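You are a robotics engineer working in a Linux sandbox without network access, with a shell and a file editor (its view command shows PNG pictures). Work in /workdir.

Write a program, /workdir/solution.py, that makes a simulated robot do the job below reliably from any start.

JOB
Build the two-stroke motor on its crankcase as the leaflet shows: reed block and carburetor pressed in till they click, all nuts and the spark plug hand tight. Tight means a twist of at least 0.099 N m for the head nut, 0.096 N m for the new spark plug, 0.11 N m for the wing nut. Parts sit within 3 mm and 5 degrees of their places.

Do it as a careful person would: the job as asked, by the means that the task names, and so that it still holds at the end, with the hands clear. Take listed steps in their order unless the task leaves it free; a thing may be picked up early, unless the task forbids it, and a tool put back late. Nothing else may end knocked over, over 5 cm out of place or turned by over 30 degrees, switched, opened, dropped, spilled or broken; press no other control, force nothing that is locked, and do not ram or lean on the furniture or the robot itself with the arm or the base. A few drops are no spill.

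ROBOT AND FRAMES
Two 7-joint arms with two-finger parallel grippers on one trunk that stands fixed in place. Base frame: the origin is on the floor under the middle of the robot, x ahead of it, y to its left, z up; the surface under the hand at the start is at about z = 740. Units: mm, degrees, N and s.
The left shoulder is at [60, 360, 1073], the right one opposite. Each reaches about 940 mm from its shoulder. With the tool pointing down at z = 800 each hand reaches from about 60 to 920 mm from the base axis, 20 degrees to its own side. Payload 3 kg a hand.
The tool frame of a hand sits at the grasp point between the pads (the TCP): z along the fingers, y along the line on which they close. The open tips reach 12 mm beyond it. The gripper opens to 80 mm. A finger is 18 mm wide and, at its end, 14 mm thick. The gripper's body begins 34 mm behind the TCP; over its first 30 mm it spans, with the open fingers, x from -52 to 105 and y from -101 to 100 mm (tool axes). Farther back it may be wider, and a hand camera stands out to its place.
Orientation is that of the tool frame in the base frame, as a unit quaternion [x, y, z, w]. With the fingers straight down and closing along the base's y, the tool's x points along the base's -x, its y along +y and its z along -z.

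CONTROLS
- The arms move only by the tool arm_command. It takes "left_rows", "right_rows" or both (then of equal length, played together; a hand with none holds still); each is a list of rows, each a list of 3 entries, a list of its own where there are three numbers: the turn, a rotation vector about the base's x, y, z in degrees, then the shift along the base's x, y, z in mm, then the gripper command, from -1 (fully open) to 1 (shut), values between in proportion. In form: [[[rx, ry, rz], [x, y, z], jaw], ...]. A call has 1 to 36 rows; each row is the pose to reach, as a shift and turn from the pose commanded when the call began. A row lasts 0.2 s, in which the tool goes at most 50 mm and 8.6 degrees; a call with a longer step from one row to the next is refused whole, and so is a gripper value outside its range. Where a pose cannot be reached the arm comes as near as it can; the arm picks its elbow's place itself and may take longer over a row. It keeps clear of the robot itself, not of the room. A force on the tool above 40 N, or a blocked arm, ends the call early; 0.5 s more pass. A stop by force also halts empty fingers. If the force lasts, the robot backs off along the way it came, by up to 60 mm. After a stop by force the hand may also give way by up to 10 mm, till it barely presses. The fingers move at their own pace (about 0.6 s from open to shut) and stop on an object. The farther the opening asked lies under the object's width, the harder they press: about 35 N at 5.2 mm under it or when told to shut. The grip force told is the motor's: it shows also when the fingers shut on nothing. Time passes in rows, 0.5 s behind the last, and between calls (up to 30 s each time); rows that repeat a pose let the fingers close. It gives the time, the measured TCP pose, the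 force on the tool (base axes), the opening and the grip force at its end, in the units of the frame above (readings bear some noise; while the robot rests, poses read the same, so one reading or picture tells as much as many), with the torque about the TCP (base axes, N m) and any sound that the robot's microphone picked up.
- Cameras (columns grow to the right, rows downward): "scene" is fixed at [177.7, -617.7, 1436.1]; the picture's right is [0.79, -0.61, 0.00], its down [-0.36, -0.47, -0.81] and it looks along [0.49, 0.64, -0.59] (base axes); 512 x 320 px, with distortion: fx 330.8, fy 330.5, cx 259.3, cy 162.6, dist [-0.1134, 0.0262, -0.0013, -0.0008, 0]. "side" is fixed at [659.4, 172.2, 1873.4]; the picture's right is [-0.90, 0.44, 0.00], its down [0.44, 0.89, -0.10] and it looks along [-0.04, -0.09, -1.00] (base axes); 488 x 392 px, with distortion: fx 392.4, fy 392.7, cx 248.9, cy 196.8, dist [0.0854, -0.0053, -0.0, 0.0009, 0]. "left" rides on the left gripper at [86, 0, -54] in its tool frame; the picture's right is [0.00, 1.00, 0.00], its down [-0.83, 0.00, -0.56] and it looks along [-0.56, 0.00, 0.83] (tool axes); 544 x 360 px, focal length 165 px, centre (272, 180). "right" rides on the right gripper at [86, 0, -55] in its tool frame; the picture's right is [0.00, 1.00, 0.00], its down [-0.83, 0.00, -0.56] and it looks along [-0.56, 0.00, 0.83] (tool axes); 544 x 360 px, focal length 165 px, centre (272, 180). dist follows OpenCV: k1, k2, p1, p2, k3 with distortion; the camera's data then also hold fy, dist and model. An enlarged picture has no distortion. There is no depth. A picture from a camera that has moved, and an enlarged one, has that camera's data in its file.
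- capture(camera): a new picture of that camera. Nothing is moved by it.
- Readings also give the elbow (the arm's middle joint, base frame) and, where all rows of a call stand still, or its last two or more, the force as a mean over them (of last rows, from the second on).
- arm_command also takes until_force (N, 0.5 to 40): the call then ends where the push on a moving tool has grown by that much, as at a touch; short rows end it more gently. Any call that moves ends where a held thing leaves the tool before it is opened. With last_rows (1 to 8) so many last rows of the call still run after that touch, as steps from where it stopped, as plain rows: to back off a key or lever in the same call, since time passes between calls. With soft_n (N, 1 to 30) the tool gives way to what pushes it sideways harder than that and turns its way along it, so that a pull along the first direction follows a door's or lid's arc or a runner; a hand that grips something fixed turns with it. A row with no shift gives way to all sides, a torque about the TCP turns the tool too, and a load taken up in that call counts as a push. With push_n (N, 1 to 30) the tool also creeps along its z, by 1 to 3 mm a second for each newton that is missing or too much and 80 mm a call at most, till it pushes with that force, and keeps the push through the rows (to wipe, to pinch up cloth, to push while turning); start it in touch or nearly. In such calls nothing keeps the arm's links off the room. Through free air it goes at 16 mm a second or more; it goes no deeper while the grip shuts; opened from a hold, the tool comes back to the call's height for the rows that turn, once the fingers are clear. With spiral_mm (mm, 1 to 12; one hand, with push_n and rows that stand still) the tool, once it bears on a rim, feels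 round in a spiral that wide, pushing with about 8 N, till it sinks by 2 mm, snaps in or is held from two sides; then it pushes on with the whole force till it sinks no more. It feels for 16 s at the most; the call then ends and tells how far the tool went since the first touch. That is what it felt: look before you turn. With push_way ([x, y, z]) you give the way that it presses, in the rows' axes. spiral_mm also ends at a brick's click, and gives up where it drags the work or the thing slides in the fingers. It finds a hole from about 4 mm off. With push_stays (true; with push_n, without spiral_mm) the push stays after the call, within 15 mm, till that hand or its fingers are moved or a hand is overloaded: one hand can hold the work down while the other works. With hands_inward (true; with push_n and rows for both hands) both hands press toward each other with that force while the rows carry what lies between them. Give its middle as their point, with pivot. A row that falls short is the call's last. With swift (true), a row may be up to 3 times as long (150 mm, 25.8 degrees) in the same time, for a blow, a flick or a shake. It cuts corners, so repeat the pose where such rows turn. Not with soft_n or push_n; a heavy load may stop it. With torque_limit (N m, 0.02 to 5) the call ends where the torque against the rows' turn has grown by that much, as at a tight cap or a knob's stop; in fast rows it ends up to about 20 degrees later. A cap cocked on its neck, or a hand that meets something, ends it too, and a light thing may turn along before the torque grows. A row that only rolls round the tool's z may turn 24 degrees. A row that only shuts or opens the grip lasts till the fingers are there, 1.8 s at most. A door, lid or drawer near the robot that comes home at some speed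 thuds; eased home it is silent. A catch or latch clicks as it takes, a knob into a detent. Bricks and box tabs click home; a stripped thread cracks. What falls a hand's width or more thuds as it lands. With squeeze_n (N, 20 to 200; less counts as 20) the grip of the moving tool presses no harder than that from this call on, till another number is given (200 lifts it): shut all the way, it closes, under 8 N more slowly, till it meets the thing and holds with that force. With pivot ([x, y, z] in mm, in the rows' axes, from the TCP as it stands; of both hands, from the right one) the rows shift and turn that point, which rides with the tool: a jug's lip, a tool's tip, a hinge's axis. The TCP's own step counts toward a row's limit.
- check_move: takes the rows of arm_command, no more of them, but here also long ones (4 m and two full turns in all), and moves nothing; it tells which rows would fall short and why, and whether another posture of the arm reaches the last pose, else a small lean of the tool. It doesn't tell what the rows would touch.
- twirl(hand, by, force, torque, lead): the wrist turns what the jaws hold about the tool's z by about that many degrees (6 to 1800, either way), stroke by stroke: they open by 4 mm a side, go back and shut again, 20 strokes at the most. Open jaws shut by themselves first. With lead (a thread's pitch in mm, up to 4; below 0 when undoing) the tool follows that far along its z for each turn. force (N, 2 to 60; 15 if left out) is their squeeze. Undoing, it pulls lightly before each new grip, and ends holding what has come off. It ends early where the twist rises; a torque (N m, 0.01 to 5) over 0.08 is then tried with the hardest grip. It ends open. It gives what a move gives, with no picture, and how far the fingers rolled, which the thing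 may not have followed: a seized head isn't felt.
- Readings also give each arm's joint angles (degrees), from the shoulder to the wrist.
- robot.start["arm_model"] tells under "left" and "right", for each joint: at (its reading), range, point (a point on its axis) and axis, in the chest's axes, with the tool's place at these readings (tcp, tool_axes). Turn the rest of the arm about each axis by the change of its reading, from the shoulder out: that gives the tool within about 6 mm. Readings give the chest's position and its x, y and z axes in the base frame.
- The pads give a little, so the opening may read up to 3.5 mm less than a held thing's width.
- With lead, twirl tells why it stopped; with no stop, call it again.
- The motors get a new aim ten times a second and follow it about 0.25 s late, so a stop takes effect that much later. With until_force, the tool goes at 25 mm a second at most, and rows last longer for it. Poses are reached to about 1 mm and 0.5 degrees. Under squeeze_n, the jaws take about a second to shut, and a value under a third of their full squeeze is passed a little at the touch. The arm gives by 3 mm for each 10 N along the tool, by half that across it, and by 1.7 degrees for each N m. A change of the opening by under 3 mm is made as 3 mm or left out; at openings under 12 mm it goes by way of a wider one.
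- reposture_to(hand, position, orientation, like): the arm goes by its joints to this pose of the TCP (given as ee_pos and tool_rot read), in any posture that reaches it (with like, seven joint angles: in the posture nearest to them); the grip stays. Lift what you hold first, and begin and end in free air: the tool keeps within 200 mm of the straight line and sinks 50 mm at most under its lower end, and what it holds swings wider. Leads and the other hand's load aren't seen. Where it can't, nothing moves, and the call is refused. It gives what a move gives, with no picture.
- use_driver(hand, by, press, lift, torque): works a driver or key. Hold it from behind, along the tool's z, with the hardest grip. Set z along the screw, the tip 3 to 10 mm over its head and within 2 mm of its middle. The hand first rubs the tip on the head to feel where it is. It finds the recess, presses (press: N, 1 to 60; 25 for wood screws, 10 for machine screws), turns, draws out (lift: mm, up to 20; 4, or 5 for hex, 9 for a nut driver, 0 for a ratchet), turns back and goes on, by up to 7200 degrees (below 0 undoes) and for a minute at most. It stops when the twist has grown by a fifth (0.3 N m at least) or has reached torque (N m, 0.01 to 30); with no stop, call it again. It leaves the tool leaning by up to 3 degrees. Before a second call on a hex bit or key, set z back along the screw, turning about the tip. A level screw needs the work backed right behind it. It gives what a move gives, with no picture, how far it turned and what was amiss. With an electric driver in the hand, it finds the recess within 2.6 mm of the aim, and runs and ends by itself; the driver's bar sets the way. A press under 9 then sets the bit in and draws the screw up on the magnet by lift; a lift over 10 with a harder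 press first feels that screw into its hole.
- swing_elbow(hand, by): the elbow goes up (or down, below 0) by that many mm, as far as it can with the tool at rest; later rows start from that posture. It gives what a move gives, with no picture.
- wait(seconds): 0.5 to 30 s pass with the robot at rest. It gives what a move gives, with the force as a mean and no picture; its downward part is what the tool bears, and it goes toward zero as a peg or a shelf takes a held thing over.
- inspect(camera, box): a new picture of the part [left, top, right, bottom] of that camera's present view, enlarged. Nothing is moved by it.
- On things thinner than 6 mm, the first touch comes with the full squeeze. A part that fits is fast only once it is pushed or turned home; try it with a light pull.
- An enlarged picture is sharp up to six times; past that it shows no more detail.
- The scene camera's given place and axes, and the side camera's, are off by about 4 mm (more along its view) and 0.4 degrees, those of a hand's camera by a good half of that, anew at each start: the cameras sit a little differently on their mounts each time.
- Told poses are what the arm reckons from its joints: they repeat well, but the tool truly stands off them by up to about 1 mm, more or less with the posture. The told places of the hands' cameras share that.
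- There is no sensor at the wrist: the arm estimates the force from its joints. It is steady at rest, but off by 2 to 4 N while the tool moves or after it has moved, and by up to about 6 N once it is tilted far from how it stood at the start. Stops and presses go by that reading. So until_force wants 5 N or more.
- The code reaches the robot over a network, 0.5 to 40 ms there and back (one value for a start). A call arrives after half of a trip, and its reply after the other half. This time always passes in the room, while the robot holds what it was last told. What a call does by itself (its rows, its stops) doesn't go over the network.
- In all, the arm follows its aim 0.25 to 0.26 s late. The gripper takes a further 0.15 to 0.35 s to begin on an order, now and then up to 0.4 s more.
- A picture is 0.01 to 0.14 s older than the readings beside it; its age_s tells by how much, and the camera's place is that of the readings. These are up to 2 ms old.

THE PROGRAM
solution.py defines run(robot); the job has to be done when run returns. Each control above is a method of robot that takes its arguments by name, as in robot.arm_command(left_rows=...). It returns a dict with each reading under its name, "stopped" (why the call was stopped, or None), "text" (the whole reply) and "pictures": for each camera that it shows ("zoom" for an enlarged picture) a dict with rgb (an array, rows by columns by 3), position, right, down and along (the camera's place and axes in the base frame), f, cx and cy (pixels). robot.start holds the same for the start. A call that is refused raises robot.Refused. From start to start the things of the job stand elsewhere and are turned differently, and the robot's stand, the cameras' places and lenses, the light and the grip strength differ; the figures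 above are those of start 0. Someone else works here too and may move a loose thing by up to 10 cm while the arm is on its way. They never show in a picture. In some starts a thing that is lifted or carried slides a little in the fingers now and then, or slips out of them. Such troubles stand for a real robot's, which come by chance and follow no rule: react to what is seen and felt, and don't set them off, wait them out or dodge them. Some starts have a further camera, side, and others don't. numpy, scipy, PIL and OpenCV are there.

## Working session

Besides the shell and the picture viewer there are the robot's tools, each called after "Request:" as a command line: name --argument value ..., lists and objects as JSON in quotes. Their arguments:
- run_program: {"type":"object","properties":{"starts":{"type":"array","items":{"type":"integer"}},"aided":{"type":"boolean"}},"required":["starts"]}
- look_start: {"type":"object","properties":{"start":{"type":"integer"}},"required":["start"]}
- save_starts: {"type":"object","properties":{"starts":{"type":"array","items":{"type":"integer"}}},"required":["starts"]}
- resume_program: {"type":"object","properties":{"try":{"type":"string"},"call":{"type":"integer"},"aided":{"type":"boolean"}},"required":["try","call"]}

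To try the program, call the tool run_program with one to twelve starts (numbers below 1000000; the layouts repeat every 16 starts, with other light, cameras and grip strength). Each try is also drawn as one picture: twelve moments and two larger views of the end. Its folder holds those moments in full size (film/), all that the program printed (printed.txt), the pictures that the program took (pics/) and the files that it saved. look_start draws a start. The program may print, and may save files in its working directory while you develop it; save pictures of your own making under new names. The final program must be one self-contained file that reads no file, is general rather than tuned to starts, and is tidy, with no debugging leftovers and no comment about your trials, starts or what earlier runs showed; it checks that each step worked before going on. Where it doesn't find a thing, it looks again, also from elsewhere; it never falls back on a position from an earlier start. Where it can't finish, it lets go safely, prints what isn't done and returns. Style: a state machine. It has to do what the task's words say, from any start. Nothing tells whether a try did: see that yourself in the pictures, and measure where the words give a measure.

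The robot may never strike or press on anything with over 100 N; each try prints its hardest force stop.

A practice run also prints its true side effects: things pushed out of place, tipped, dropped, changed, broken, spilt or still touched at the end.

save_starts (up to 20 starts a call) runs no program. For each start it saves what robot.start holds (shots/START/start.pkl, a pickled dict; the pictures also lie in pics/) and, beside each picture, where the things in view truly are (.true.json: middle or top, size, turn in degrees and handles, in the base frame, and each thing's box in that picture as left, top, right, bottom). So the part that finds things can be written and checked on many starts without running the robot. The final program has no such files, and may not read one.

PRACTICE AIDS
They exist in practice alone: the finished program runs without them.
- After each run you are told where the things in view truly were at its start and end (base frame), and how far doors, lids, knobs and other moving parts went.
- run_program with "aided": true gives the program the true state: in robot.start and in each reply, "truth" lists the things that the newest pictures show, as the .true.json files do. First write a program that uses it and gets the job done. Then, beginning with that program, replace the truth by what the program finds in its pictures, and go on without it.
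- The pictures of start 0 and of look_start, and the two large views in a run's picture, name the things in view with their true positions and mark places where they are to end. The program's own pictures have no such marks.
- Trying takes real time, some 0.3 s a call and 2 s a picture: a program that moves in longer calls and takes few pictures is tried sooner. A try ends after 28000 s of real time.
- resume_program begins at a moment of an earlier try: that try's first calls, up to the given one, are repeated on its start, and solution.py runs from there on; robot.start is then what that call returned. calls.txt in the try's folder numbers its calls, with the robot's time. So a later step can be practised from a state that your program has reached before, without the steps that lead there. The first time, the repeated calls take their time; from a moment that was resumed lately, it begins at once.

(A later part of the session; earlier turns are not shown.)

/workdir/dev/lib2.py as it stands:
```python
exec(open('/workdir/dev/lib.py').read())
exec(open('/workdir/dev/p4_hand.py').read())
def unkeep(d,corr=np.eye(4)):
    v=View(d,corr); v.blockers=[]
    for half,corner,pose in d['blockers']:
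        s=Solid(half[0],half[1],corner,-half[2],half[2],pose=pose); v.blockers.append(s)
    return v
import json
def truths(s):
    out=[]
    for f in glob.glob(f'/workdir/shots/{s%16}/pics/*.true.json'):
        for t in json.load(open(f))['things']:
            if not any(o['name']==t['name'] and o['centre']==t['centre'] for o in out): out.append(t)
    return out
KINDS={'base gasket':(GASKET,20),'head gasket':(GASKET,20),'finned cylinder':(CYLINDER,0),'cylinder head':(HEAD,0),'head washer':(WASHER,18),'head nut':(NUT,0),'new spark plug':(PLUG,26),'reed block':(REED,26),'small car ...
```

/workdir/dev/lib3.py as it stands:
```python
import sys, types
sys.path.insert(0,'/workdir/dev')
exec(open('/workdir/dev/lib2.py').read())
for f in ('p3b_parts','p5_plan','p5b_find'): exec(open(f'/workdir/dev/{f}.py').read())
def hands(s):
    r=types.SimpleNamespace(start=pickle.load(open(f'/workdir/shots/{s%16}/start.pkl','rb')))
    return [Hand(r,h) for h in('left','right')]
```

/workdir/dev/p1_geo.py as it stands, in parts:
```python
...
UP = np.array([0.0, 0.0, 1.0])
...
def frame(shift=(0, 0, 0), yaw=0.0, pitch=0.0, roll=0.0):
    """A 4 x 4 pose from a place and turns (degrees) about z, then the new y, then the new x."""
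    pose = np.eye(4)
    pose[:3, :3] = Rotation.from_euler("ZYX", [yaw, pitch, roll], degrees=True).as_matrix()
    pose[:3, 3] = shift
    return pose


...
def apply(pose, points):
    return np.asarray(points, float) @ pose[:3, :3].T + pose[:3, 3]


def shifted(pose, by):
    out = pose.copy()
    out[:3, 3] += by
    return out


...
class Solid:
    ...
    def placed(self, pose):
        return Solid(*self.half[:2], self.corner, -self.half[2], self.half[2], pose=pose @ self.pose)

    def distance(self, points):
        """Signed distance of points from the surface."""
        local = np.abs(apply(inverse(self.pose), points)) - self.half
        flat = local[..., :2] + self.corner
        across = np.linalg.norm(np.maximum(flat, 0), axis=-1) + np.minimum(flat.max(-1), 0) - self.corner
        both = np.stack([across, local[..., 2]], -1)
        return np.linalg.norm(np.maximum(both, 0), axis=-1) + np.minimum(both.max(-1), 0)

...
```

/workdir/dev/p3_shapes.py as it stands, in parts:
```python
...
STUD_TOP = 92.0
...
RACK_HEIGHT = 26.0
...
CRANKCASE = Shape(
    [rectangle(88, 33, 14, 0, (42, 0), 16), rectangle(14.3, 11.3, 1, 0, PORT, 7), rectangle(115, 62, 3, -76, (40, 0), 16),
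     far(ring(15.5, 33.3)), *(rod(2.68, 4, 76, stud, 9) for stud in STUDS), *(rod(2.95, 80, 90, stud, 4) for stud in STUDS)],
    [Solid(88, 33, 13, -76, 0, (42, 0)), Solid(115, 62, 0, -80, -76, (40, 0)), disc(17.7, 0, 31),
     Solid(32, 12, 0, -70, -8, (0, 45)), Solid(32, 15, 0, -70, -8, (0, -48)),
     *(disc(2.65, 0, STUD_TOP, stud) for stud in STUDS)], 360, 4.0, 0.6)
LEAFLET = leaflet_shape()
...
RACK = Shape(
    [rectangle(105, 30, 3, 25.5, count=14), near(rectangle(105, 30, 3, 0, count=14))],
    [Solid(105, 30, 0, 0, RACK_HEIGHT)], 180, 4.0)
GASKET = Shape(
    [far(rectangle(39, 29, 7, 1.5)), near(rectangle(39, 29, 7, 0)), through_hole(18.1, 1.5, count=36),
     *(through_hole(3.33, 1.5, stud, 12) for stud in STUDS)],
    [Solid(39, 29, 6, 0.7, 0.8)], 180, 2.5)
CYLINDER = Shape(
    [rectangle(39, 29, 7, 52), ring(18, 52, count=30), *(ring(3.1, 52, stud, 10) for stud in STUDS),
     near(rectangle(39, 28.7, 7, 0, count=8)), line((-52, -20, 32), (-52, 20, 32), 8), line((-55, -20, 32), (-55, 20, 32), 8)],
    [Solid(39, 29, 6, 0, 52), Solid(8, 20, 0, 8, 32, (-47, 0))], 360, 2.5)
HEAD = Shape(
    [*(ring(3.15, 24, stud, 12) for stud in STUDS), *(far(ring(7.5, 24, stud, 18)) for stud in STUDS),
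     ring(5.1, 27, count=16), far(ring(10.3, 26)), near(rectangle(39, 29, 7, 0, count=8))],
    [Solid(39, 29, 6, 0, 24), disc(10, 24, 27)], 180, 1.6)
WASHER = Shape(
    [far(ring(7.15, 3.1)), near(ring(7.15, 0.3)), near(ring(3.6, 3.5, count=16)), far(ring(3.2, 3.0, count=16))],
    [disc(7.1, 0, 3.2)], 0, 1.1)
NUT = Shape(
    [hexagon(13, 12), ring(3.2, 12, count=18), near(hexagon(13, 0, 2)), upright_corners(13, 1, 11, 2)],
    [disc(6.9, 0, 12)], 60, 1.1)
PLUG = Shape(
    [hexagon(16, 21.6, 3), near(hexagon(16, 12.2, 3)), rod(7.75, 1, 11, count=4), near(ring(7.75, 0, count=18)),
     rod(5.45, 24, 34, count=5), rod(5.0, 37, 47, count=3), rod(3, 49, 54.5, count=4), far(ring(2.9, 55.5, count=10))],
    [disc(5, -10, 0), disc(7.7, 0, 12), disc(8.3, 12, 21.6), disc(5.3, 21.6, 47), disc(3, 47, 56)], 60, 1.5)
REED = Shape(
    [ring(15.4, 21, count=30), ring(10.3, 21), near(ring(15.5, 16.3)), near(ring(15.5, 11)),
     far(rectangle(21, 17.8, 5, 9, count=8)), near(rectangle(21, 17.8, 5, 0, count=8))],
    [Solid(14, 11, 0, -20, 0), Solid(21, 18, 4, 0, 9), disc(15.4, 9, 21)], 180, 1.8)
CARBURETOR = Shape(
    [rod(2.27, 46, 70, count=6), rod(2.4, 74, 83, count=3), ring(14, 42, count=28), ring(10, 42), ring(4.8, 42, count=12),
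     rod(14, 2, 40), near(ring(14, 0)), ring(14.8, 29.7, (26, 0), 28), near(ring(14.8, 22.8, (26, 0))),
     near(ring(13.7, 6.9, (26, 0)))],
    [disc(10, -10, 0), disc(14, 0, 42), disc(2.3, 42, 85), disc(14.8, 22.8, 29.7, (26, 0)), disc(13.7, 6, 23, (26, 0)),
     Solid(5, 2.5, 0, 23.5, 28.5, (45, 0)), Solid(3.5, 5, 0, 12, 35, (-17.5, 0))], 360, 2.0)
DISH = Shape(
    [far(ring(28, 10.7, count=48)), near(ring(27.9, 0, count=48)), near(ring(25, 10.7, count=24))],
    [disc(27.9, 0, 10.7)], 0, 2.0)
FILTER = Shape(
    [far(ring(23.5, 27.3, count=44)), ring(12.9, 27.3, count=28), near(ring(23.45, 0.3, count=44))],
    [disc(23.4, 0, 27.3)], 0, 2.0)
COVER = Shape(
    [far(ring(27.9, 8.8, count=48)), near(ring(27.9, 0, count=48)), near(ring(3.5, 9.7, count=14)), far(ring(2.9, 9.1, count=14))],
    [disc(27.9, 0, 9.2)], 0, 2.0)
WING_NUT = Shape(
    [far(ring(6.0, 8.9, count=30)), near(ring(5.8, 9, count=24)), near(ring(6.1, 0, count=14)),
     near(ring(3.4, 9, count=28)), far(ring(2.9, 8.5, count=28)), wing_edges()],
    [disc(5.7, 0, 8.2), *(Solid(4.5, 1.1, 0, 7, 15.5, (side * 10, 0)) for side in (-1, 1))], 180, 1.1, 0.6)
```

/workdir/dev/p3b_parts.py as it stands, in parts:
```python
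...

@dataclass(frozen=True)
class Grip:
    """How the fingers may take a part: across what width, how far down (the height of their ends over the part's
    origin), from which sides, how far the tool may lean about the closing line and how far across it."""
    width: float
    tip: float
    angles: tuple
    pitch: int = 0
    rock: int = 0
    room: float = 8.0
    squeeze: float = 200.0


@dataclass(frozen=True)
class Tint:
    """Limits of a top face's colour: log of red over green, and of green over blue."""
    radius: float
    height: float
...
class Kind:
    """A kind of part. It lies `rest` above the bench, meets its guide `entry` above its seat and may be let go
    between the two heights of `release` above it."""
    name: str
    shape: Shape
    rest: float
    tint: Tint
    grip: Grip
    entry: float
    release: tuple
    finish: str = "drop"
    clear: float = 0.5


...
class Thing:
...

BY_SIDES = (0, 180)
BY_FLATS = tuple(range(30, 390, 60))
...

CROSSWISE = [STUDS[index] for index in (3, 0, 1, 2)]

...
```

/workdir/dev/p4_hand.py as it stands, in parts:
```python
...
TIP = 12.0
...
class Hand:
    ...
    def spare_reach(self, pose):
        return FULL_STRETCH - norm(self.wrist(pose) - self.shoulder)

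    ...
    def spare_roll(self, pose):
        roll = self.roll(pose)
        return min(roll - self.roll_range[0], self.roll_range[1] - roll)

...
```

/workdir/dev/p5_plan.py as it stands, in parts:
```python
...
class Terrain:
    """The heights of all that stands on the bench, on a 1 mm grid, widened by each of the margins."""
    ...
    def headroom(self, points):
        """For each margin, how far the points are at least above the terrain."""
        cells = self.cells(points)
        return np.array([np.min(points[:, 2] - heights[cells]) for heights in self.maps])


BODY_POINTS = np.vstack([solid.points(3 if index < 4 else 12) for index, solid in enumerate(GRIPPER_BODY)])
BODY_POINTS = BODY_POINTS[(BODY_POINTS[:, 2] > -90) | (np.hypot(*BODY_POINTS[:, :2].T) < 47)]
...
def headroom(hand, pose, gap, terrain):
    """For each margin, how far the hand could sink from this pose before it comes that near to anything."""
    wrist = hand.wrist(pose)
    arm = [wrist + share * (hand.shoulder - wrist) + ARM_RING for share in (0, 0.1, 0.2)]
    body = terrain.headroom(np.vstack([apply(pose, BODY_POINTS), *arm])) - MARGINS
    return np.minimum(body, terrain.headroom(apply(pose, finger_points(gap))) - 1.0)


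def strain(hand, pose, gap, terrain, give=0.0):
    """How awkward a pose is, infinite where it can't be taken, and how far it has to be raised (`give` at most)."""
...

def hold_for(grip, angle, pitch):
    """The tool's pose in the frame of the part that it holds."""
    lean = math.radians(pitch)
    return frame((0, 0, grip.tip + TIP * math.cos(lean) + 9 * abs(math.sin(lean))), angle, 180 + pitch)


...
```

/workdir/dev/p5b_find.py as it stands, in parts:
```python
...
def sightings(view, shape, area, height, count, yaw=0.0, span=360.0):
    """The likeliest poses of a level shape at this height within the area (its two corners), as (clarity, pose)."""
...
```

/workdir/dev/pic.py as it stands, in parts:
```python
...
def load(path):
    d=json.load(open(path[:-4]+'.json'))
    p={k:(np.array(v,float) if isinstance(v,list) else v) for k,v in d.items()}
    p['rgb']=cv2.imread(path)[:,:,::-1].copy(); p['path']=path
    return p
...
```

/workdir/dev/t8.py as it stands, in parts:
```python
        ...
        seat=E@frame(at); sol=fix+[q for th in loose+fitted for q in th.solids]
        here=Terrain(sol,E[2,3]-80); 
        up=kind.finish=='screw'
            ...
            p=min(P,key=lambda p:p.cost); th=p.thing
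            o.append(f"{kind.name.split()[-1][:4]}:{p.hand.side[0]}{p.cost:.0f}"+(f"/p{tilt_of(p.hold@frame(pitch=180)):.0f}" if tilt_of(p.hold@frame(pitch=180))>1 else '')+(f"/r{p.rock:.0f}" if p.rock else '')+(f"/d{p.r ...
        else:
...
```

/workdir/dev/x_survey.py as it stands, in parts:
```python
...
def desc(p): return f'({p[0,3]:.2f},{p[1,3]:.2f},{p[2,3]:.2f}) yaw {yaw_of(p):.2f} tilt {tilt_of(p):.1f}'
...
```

```bash
cd /workdir; cat > dev/mklay.py <<'E'
exec(open('/workdir/dev/lib3.py').read())
NM={'finned cylinder':'cylinder','head washer':'washer','new spark plug':'spark plug','small carburetor':'carburetor'}
for s in range(9,16):
    T=truths(s); H=hands(s); E=frame((735,80,820),-90)
    L=max((q for h in H for q in sightings(h.first_view,LEAFLET,((800,E[1,3]-120),(1040,E[1,3]+360)),740,2,-90,50)),key=lambda q:q[0])
    g={t['name']:t for t in T}; P=lambda t,dy=0:frame((*t['centre'][:2],t['foot_top_z'][0]),t['yaw']+dy)
    B=P(g['base gasket'])@frame((60,-28.5,-20)); R=frame((*g['new spark plug']['centre'][:2],740),g['new spark plug']['yaw'])@frame((78,0,0))
    out=[(n,P(g[n])) for n in('base gasket','head gasket','cylinder head','filter dish','pleated filter','filter cover')]
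    out+=[('cylinder',P(g['finned cylinder'])@frame((8,0,0)))]+[('washer',B@frame((x,-44,18))) for x in(-75,-25,25,75)]
    out+=[('head nut',P(t,30)) for t in T if t['name']=='head nut']+[(n,R@frame((x,0,26))) for n,x in(('spark plug',-78),('reed block',-12),('carburetor',60))]+[('wing nut',frame((560,-400,740),-90))]
    print(s,len(out),round(L[0],2),desc(L[1]))
    pickle.dump(dict(E=E,L=L[1],B=B,R=R,T=out),open(f'/workdir/dev/lay{s}.pkl','wb'))
E
python dev/mklay.py;  python dev/t8.py 9 10 11 12 > /tmp/o1 & python dev/t8.py 13 14 15 > /tmp/o2; wait; cat /tmp/o1 /tmp/o2
cat > dev/t9.py <<'E'
exec(open('/workdir/dev/lib3.py').read())
KN={k.name:k for k,_,_ in STEPS}
s=0
d=pickle.load(open(f'/workdir/dev/lay{s}.pkl','rb')); H=hands(s); E=d['E']; h=H[1]
loose=[Thing(KN[n],p) for n,p in d['T'] if n in('reed block','carburetor','filter dish','pleated filter','filter cover')]
fitted=[Thing(k,E@frame(at)) for k,at,_ in STEPS[:14]]
sol=CRANKCASE.placed(E)+LEAFLET.placed(d['L'])+RACK.placed(d['R'])+[q for th in loose+fitted for q in th.solids]
T=Terrain(sol,740); th=[q for q in loose if q.kind is REED_BLOCK][0]; g=REED_BLOCK.grip; print(desc(th.pose))
for pitch in range(0,75,5):
    a=b=''
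    for ang in range(0,360,5):
        def c(P):
            p=P@hold_for(g,ang,pitch)
            return 'r' if h.spare_reach(p)<7 else 'j' if h.spare_roll(p)<12 else 'x' if headroom(h,p,42,T)[0]<0 else '.'
        a+=c(th.pose); b+=c(fitted[-1].pose)
    print(f'{pitch:3d}',a,b)
for pitch in range(0,-75,-5):
    a=b=''
    for ang in range(0,360,5):
        a+=c(th.pose); b+=c(fitted[-1].pose)
    print(f'{pitch:3d}',a,b)
E
python dev/t9.py
```

```text
9 19 0.34 (932.4,104.1,739.9) yaw -87.1 tilt 0.0
10 19 0.63 (926.1,240.4,740.3) yaw -102.3 tilt 0.0
11 19 0.59 (934.5,86.0,740.1) yaw -84.4 tilt 0.0
12 19 0.59 (901.4,148.2,740.0) yaw -93.2 tilt 0.0
13 19 0.54 (913.5,161.3,740.1) yaw -87.8 tilt 0.0
14 19 0.59 (931.3,186.4,740.2) yaw -87.7 tilt 0.0
15 19 0.59 (923.5,109.6,740.2) yaw -90.3 tilt 0.0
9 5 gask:l32/d54 cyli:l21/d8 gask:l9 head:l6 wash:l15 wash:l15 wash:l16 wash:l16 nut:l11 nut:l11 nut:l12 nut:r11 plug:r23/p25 bloc:r41/p20 carb:r24/p20 dish:r15 filt:r3 cove:r4 nut:r4
10 5 gask:l32/d54 cyli:l19/d8 gask:l9 head:l6 wash:l15 wash:l16 wash:l16 wash:l16 nut:l11 nut:l11 NUT! nut:r11 plug:r20/p20 bloc:r39/p20 carb:r20/p15 dish:r15 filt:r3 cove:r4 nut:r4
11 5 gask:l32/d54 cyli:l60/r-8/d8 gask:l9 head:l14/p10 wash:l15 wash:l15 wash:l16 wash:l16 nut:l12 NUT! NUT! nut:r11 plug:r27/p30 bloc:r35/p15 carb:r11 dish:r15 filt:r3 cove:r4 nut:r4
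12 4 gask:l32/d54 cyli:l19/d8 gask:l9 head:l6 wash:l15 wash:l15 wash:l16 wash:l16 nut:l12 nut:l16 nut:l23 nut:r11 plug:r11/p10 bloc:r28/p5 carb:r13/p5 dish:r14 filt:r3 cove:r4 nut:r4
13 5 gask:l32/d54 cyli:l20/d8 gask:l9 head:l6 wash:l15 wash:l15 wash:l16 wash:l16 nut:l11 nut:l12 nut:l28 nut:r11 plug:r36/p40 BLOC! carb:r51/p45 dish:r15 filt:r3 cove:r4 nut:r4
14 5 gask:l32/d54 cyli:l25/p5/d10 gask:l9 head:l30/r-5 wash:l15 wash:l15 wash:l16 wash:l16 nut:l11 NUT! NUT! nut:r11 plug:r19/p20 bloc:r35/p15 carb:r16/p10 dish:r20/p5 filt:r3 cove:r4 nut:r4
15 5 gask:l32/d54 cyli:l23/d8 gask:l9 head:l13/p5 wash:l15 wash:l15 wash:l16 wash:l16 nut:l11 nut:l11 nut:l12 nut:r43 plug:r19/p20 bloc:r31/p10 carb:r8 dish:r15 filt:r3 cove:r4 nut:r4
(909.3,-226.9,764.9) yaw 73.7 tilt 0.0
  0 rrrrrrrrrrrrrrrrrrrrrrrrrrrrrrrrrrrrrrrrrrrrrrrrrrrrrrrrrrrrrrrrrrrrrrrr jjxxxxx...xxxxxxxxxxxxxxxxx...................xxxxxxxxxxxxxxxxxjjjjjjjjj
  5 rrrrrrrrrrrrrrrrrrrrrrrrrrrrrrrrrrrrrrrrrrrrrrrrrrrrrrrrrrrrrrrrrrrrrrrr jjxxxxx....xxxxxxxxxxxxxxxxx.................xxxxxxxxxxxxxxxxx.jjjjjjjjj
 10 rrrrrrrrrrrrrrrrrrrrrrrrrrrrrrrrrrrrrrrrrrrrrrrrrrrrrrrrrrrrrrrrrrrrrrrr jjxxxxx....xxxxxxxxxxxxxxxxxx.xxxxxxxxxxxxx.xxxxxxxxxxxxxxxxxx.jjjjjjjjj
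 15 rrrrrrrrrrrrrrrrrrrrrrrrrrrrrrrrrrrrrrrrrrrrrrrrrrrrrrrrrrrrrrrrrrrrrrrr jxxxxxx.....xxxxrrrrrrrrrrrrrrrxxxxxxxxxxxxxxxxxxxxxxxxxxxxxx..jjjjjjjjj
 20 rrrrrrrrrrrrrrrrrrrrrrrrrrrrrrrrrrrrrrrrrrrrrrrrrrrrrrrrrrrrrrrrrrrrrrrr j...........xrrrrrrrrrrrrrrrrrrrrrrxxxxxxxxxxxxxxxxxxxxxxxxxx..jjjjjjjjj
 25 rrrrrrrrrrrrrrrrrrxxxxxxxxjjjrrrrrrrrrrrrrrrrrrrrrrrrrrrrrrrrrrrrrrrrrrr j..........rrrrrrrrrrrrrrrrrrrrrrrrrrxxxxxxxxxxxxxxxxxxxxxxx..jjjjjjjjjj
 30 rrrrrrrrrrrrrrrr..xxxxxxxxjjjjjrrrrrrrrrrrrrrrrrrrrrrrrrrrrrrrrrrrrrrrrr ..........rrrrrrrrrrrrrrrrrrrrrrrrrrrrxxxxxxxxxxxxxxxxxxxxxx..jjjjjjjjjj
 35 rrrrrrrrrrrrrrr...xxxxxxxxjjjjjjjrrrrrrrrrrrrrrrrrrrrrrrrrrrrrrrrrrrrrrr .........rrrrrrrrrrrrrrrrrrrrrrrrrrrrrrxxxxxxxxxxxxxxxxxxxx...jjjjjjjjj.
 40 rrrrrrrrrrrrrr.....xxxxxxjjjjjjjjrrrrrrrrrrrrrrrrrrrrrrrrrrrrrrrrrrrrrrr ........rrrrrrrrrrrrrrrrrrrrrrrrrrrrrrrxxxxxxxxxxxxxxxxxxx....jjjjjjjjj.
 45 rrrrrrrrrrrrr.......xxxxxjjjjjjjjxrrrrrrrrrrrrrrrrrrrrrrrrrrrrrrrrrrrrrr ........rrrrrrrrrrrrrrrrrrrrrrrrrrrrrrrrxxxxxxxxxxxxxxxxxx....jjjjjjjj..
 50 rrrrrrrrrrrrr.......xxxxxjjjjjjjxxrrrrrrrrrrrrrrrrrrrrrrrrrrrrrrrrrrrrrr .......rrrrrrrrrrrrrrrrrrrrrrrrrrrrrrrrrxxxxxxxxxxxxxxxxx....jjjjjjjj...
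 55 rrrrrrrrrrrrr.......xxxxxjjjjjjxxxrrrrrrrrrrrrrrrrrrrrrrrrrrrrrrrrrrrrrr .......rrrrrrrrrrrrrrrrrrrrrrrrrrrrrrrrrrxxxxxxxxxxxxxxxx....jjjjjjj....
 60 rrrrrrrrrrrrr........xxxjjjjjxxxxxrrrrrrrrrrrrrrrrrrrrrrrrrrrrrrrrrrrrrr .......rrrrrrrrrrrrrrrrrrrrrrrrrrrrrrrrrrxxxxxxxxxxxxxxx.....jjjjj......
 65 rrrrrrrrrrrrr........xxxjjjxxxxxxxrrrrrrrrrrrrrrrrrrrrrrrrrrrrrrrrrrrrrr ......rrrrrrrrrrrrrrrrrrrrrrrrrrrrrrrrrrrxxxxxxxxxxxxxxx....jjjj........
 70 rrrrrrrrrrrrr.....xxxxxxjxxxxxxxxxrrrrrrrrrrrrrrrrrrrrrrrrrrrrrrrrrrrrrr ......rrrrrrrrrrrrrrrrrrrrrrrrrrrrrrrrrrrrxxxxxxxxxxxxx.....jj..........
  0 rrrrrrrrrrrrrrrrrrrrrrrrrrrrrrrrrrrrrrrrrrrrrrrrrrrrrrrrrrrrrrrrrrrrrrrr jjxxxxx...xxxxxxxxxxxxxxxxx...................xxxxxxxxxxxxxxxxxjjjjjjjjj
 -5 rrrrrrrrrrrrrrrrrrrrrrrrrrrrrrrrrrrrrrrrrrrrrrrrrrrrrrrrrrrrrrrrrrrrrrrr jjjxxxx..xxxxxxxxxxxxxxxxx.....................xxxxxxxxxxxxxxxxjjjjjjjjj
-10 rrrrrrrrrrrrrrrrrrrrrrrrrrrrrrrrrrrrrrrrrrrrrrrrrrrrrrrrrrrrrrrrrrrrrrrr jjjxxxx.xxxxxxxxxxxxxxxxxx.....................xxxxxxxxxxxxxxxxjjjjjjjjj
-15 rrrrrrrrrrrrrrrrrrrrrrrrrrrrrrrrrrrrrrrrrrrrrrrrrrrrrrrrrrrrrrrrrrrrrrrr jjjxxxxxxxxxxxxxxxxxxxxxx.......................xxxxrrrrrrrrrrrrrrrjjjjj
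-20 rrrrrrrrrrrrrrrrrrrrrrrrrrrrrrrrrrrrrrrrrrrrrrrrrrrrrrrrrrrrrrrrrrrrrrrr jjjxxxxxxxxxxxxxxxxxxxxxx.......................xrrrrrrrrrrrrrrrrrrrrrrj
-25 rrrrrrrrrrrrrrrrrrrrrrrrrrrrrrrrrrrrrrrrrrrrrrrrrrrrrrxxxxxxxxxxxrrrrrrr rjjjxxxxxxxxxxxxxxxxxxxx.......................rrrrrrrrrrrrrrrrrrrrrrrrr
-30 rrrrrrrrrrrrrrrrrrrrrrrrrrrrrrrrrrrrrrrrrrrrrrrrrrrr..xxxxxxxxxxxxxrrrrr rrjjxxxxxxxxxxxxxxxxxxxx......................rrrrrrrrrrrrrrrrrrrrrrrrrr
-35 rrrrrrrrrrrrrrrrrrrrrrrrrrrrrrrrrrrrrrrrrrrrrrrrrrr...xxxxxxxxxxxxxxxrrr rrrjxxxxxxxxxxxxxxxxxxx......................rrrrrrrrrrrrrrrrrrrrrrrrrrr
-40 rrrrrrrrrrrrrrrrrrrrrrrrrrrrrrrrrrrrrrrrrrrrrrrrrr....xxxxxxxxxxxxxxxrrr rrrjxxxxxxxxxxxxxxxxxx......................rrrrrrrrrrrrrrrrrrrrrrrrrrrr
-45 rrrrrrrrrrrrrrrrrrrrrrrrrrrrrrrrrrrrrrrrrrrrrrrrr.....xxxxxxxxxxxxxxxxrr rrrrxxxxxxxxxxxxxxxxxx......................rrrrrrrrrrrrrrrrrrrrrrrrrrrr
-50 rrrrrrrrrrrrrrrrrrrrrrrrrrrrrrrrrrrrrrrrrrrrrrrrrxxxxxxxxxxxxxxxxxxxxxrr rrrrjxxxxxxxxxxxxxxxx......................rrrrrrrrrrrrrrrrrrrrrrrrrrrrr
-55 rrrrrrrrrrrrrrrrrrrrrrrrrrrrrrrrrrrrrrrrrrrrrrrrrxxxxxxxxxxxxxxxxxxxxxrr rrrrrxxxxxxxxxxxxxxxx......................rrrrrrrrrrrrrrrrrrrrrrrrrrrrr
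-60 rrrrrrrrrrrrrrrrrrrrrrrrrrrrrrrrrrrrrrrrrrrrrrrrrxxxxxxxxxxxxxxxxxxxxxrr rrrrrxxxxxxxxxxxxxxx.......................rrrrrrrrrrrrrrrrrrrrrrrrrrrrr
-65 rrrrrrrrrrrrrrrrrrrrrrrrrrrrrrrrrrrrrrrrrrrrrrrrrxxxxxxxxxxxxxxxxxxxxxrr rrrrrxxxxxxxxxxxxxxx......................rrrrrrrrrrrrrrrrrrrrrrrrrrrrrr
-70 rrrrrrrrrrrrrrrrrrrrrrrrrrrrrrrrrrrrrrrrrrrrrrrrrxxxxxxxxxxxxxxxxxxxxxrr rrrrrrxxxxxxxxxxxxx.......................rrrrrrrrrrrrrrrrrrrrrrrrrrrrrr
```

```bash
cd /workdir; python - <<'E'
s=open('dev/p3b_parts.py').read()
a=s.index('@dataclass(frozen=True)\nclass Grip'); b=s.index('@dataclass(frozen=True)\nclass Tint')
s=s[:a]+'''@dataclass(frozen=True)
class Grip:
    """How the fingers may take a part: across what width, with their ends how high over the part's origin, from which
    sides, leaning how far about the closing line (pitch) and across it (rock), and where along the part's x."""
    width: float
    tip: float
    angles: tuple
    pitch: int = 0
    rock: int = 0
    places: tuple = (0,)
    room: float = 8.0
    squeeze: float = 200.0


'''+s[b:]
s=s.replace("    grip: Grip\n    entry","    grips: tuple\n    entry")
a=s.index('BY_SIDES = '); b=s.index('CROSSWISE =')
s=s[:a]+'''BY_SIDES, BY_ENDS = (0, 180), (90, 270)
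BY_FLATS = tuple(range(30, 390, 60))
ALL_ROUND = tuple(range(0, 360, 15))
GASKET_GRIPS = (Grip(58, -4, BY_SIDES, pitch=25, places=(0, -10, 10), squeeze=20),)

BASE_GASKET = Kind("base gasket", GASKET, 20, Tint(23, 1.5, (-1.5, -0.15), (-0.2, 0.8)), GASKET_GRIPS, STUD_TOP, (5, 64))
BARREL = Kind("cylinder", CYLINDER, 0, Tint(23, 52),
              (Grip(58, 38, BY_SIDES, pitch=30, rock=8, places=(0, -10, 10)),
               Grip(23.4, 39, BY_ENDS, pitch=25, places=(27.3,), room=3)), 90.5, (0, 8))
HEAD_GASKET = Kind("head gasket", GASKET, 20, Tint(23, 1.5, (0.1, 1.0), (0.1, 1.0)), GASKET_GRIPS, 38.5, (5, 16))
CYLINDER_HEAD = Kind("cylinder head", HEAD, 0, Tint(7.5, 27),
                     (Grip(58, 8, BY_SIDES, pitch=30, rock=8),), 37, (0, 6), clear=0.45)
HEAD_WASHER = Kind("washer", WASHER, 18, Tint(5.3, 3.5, (-0.2, 0.6), (0.25, 1.4)),
                   (Grip(14.2, -3, ALL_ROUND, room=6),), 13, (4, 8))
HEAD_NUT = Kind("head nut", NUT, 0, Tint(5, 12), (Grip(13, 3, BY_FLATS, room=6),), 9.5, (0, 0), "screw")
SPARK_PLUG = Kind("spark plug", PLUG, RACK_HEIGHT, Tint(1, 55),
                  (Grip(10.9, 24, ALL_ROUND, pitch=50),), 10, (0, 0), "screw", 0.45)
REED_BLOCK = Kind("reed block", REED, RACK_HEIGHT, Tint(12.8, 21),
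                  (Grip(30.8, 10.5, ALL_ROUND, pitch=50, room=6),), 20, (0, 0), "press")
CARB = Kind("carburetor", CARBURETOR, RACK_HEIGHT, Tint(12, 42),
            (Grip(4.6, 44, ALL_ROUND, pitch=50),), 10, (0, 0), "press", 0.45)
FILTER_DISH = Kind("filter dish", DISH, 0, Tint(19, 3), (Grip(56, 2, ALL_ROUND, pitch=25),), 43, (0, 0))
PLEATED_FILTER = Kind("pleated filter", FILTER, 0, Tint(18, 27.3, (0.3, 1.5), (0.2, 1.2)),
                      (Grip(47, 12, ALL_ROUND, pitch=25, squeeze=20),), 40, (0, 0))
FILTER_COVER = Kind("filter cover", COVER, 0, Tint(18, 9.7, (0.3, 1.8), (-0.3, 0.3)),
                    (Grip(56, 2, ALL_ROUND, pitch=25),), 12, (0, 0))
WING = Kind("wing nut", WING_NUT, 0, Tint(4.7, 9), (Grip(31, 5, BY_ENDS, room=6),), 9, (0, 0), "screw", 0.38)

'''+s[b:]
open('dev/p3b_parts.py','w').write(s)
s=open('dev/p5_plan.py').read()
a=s.index('def hold_for')
s=s[:a]+'''def hold_for(grip, place, angle, pitch):
    """The tool's pose in the frame of the part that it holds."""
    lean = math.radians(pitch)
    return frame((place, 0, grip.tip + TIP * math.cos(lean) + 9 * abs(math.sin(lean))), angle, 180 + pitch)


@functools.lru_cache(maxsize=None)
def holds_of(kind):
    """All holds in which the gripper's body keeps clear of the part, as (grip, place, angle, pitch)."""
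    holds = [(grip, *hold) for grip in kind.grips
             for hold in itertools.product(grip.places, grip.angles, range(-grip.pitch, grip.pitch + 1, 5))]
    return [hold for hold in holds
            if all(solid.distance(apply(hold_for(*hold), BODY_POINTS[::3])).min() > 3 for solid in kind.shape.solids)]


@dataclass
class Plan:
    """One hand's way to take a thing and set it down, turned by `yaw` on its seat and let go `release` above it."""
    cost: float
    hand: Hand
    thing: Thing
    grip: Grip
    hold: np.ndarray
    rock: float
    yaw: float
    release: float

    @property
    def grasp(self):
        return self.thing.pose @ self.hold @ frame(roll=self.rock)


def plans_for(hand, thing, here, seat, there, release, period):
    """All ways in which the hand can take the thing from the terrain `here` to the seat in the terrain `there`.
    The thing may be turned on the seat by multiples of the period and let go between the heights of `release`."""

    @functools.lru_cache(maxsize=None)
    def setting_down(grip, place, angle, pitch, yaw):
        pose = shifted(seat @ frame(yaw=yaw) @ hold_for(grip, place, angle, pitch), release[0] * UP)
        return strain(hand, pose, grip.open_gap, there, release[1] - release[0])

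    for grip, place, angle, pitch in holds_of(thing.kind):
        hold = hold_for(grip, place, angle, pitch)
        awkward = max(0.8 * pitch, -2 * pitch) + 0.8 * abs(place)
        cost, rock = min((strain(hand, thing.pose @ hold @ frame(roll=rock), grip.open_gap, here)[0] + 3 * abs(rock), rock)
                         for rock in np.unique(np.linspace(-grip.rock, grip.rock, 7)))
        for yaw in range(0, 360, period) if cost < math.inf else ():
            more, raised = setting_down(grip, place, *((angle, pitch, yaw) if place else ((angle + yaw) % 360, pitch, 0)))
            if more < math.inf:
                yield Plan(awkward + cost + more, hand, thing, grip, hold, rock, yaw, release[0] + raised)
'''
open('dev/p5_plan.py','w').write(s)
s=open('dev/p3b_parts.py').read()
s=s.replace('''    squeeze: float = 200.0

''','''    squeeze: float = 200.0

    @property
    def open_gap(self):
        return self.width + 2 * self.room

''',1)
open('dev/p3b_parts.py','w').write(s)
s=open('dev/t8.py').read()
a=s.index("        here=Terrain"); b=s.index("        if P:")
s=s[:a]+'''        if kind.finish=='screw': seat=shifted(seat,kind.entry*UP)
        P=[]
        for th in loose:
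            if th.kind is kind:
                here=Terrain(fix+[q for o_ in loose+fitted if o_ is not th for q in o_.solids],E[2,3]-80)
                P+=[p for h in H for p in plans_for(h,th,here,seat,here,kind.release,kind.shape.period if kind.shape.period>60 else 15)]
'''+s[b:]
s=s.replace('''if p.rock else '')''','''if p.rock else '')+(f"/x{p.hold[0,3]:.0f}" if p.hold[0,3] else '')''')
open('dev/t8.py','w').write(s)
E
python dev/t8.py 0 1 2 3 4 5 6 7 > /tmp/o1 & python dev/t8.py 8 9 10 11 12 13 14 15 > /tmp/o2; wait; cat /tmp/o1 /tmp/o2 | sed 's/wash:[^ ]* //g'
```

```text
0 11 gask:l29/d54 cyli:l32/p10/x-10/d7 gask:l6 head:l19/r5 nut:l0 nut:l1 NUT! nut:r0 plug:r55/p45 BLOC! carb:r29/p20 dish:r12 filt:r0 cove:r1 nut:r1
1 7 gask:l29/d54 CYLI! gask:l6 head:l3 nut:l0 nut:l1 nut:l17 nut:r0 plug:r17/p15 bloc:r20/p20 carb:r24/p20 dish:r12 filt:r0 cove:r6 nut:r1
2 7 gask:l29/d54 cyli:l88/p15/r-3/x10/d6 gask:l6 head:l22/p10 nut:l0 nut:l0 NUT! nut:r0 plug:r62/p50 bloc:r57/p25 carb:r15/p5 dish:r12 filt:r0 cove:r1 nut:r1
3 7 gask:l29/d54 cyli:l32/p10/x-10/d7 gask:l6 head:l2 nut:l0 nut:l0 NUT! nut:r0 plug:r28/p25 bloc:r42/p15 carb:r18/p10 dish:r12 filt:r0 cove:r1 nut:r1
4 6 gask:l29/d54 cyli:l32/p10/x-10/d7 gask:l6 head:l3 nut:l0 nut:l0 nut:l1 nut:r0 plug:r37/p40 bloc:r44/p15 carb:r14/p5 dish:r11 filt:r0 cove:r1 nut:r1
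5 7 gask:r76/p15/d58 CYLI! gask:r6 head:l79/p15/r-5 nut:r0 nut:r1 nut:r1 nut:r1 plug:r11/p5 bloc:r21/p20 carb:r47/p25 dish:r25/p10 filt:r0 cove:r1 nut:r1
6 7 gask:l29/d54 cyli:l32/p10/x-10/d7 gask:l6 head:l66/p25/r8 nut:l0 nut:l1 nut:l16 nut:r1 plug:r34/p35 bloc:r49/p15 carb:r20/p15 dish:r12 filt:r0 cove:r1 nut:r1
7 7 gask:l29/d54 cyli:l32/p10/x-10/d7 gask:l6 head:l13/p5 nut:l1 NUT! NUT! nut:r0 plug:r21/p20 bloc:r26/p20 carb:r9/p5 dish:r46/p20 filt:r0 cove:r1 nut:r1
8 11 gask:l29/d54 cyli:l46/p10/x10/d7 gask:l6 head:l3 nut:l0 nut:l1 nut:l13 nut:r0 plug:r13/p10 bloc:r12/p5 carb:r10/p5 dish:r12 filt:r0 cove:r1 nut:r1
9 8 gask:l29/d54 cyli:l33/p10/x-10/d7 gask:l6 head:l6 nut:l0 nut:l1 nut:l0 nut:r0 plug:r25/p25 bloc:r45/p25 carb:r20/p15 dish:r12 filt:r0 cove:r1 nut:r1
10 7 gask:l29/d54 cyli:l38/p10/x-10/d7 gask:l6 head:l3 nut:l0 nut:l0 NUT! nut:r0 plug:r25/p20 bloc:r34/p20 carb:r15/p10 dish:r12 filt:r0 cove:r1 nut:r1
11 7 gask:l29/d54 cyli:l74/p10/r-8/x-10/d7 gask:l6 head:l18 nut:l1 NUT! NUT! nut:r0 plug:r29/p30 bloc:r31/p15 carb:r3 dish:r12 filt:r0 cove:r1 nut:r1
12 7 gask:l29/d54 cyli:l42/p10/x-10/d7 gask:l6 head:l3 nut:l5 nut:l12 nut:l12 nut:r0 plug:r13/p10 bloc:r12/p10 carb:r9/p5 dish:r13 filt:r0 cove:r1 nut:r1
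13 7 gask:l29/d54 cyli:l32/p10/x-10/d7 gask:l6 head:l3 nut:l0 nut:l1 nut:l17 nut:r0 plug:r41/p40 BLOC! carb:r82/p35 dish:r15 filt:r0 cove:r1 nut:r1
14 7 gask:l29/d54 cyli:l44/p10/x10/d7 gask:l6 head:l30/r-8 nut:l0 NUT! NUT! nut:r0 plug:r24/p20 bloc:r32/p20 carb:r13/p10 dish:r24 filt:r0 cove:r1 nut:r1
15 8 gask:l29/d54 cyli:l43/p10/r-3/x-10/d7 gask:l6 head:l12/r-3 nut:l0 nut:l0 nut:l1 nut:r43 plug:r21/p20 bloc:r22/p10 carb:r0 dish:r11 filt:r0 cove:r1 nut:r1
```

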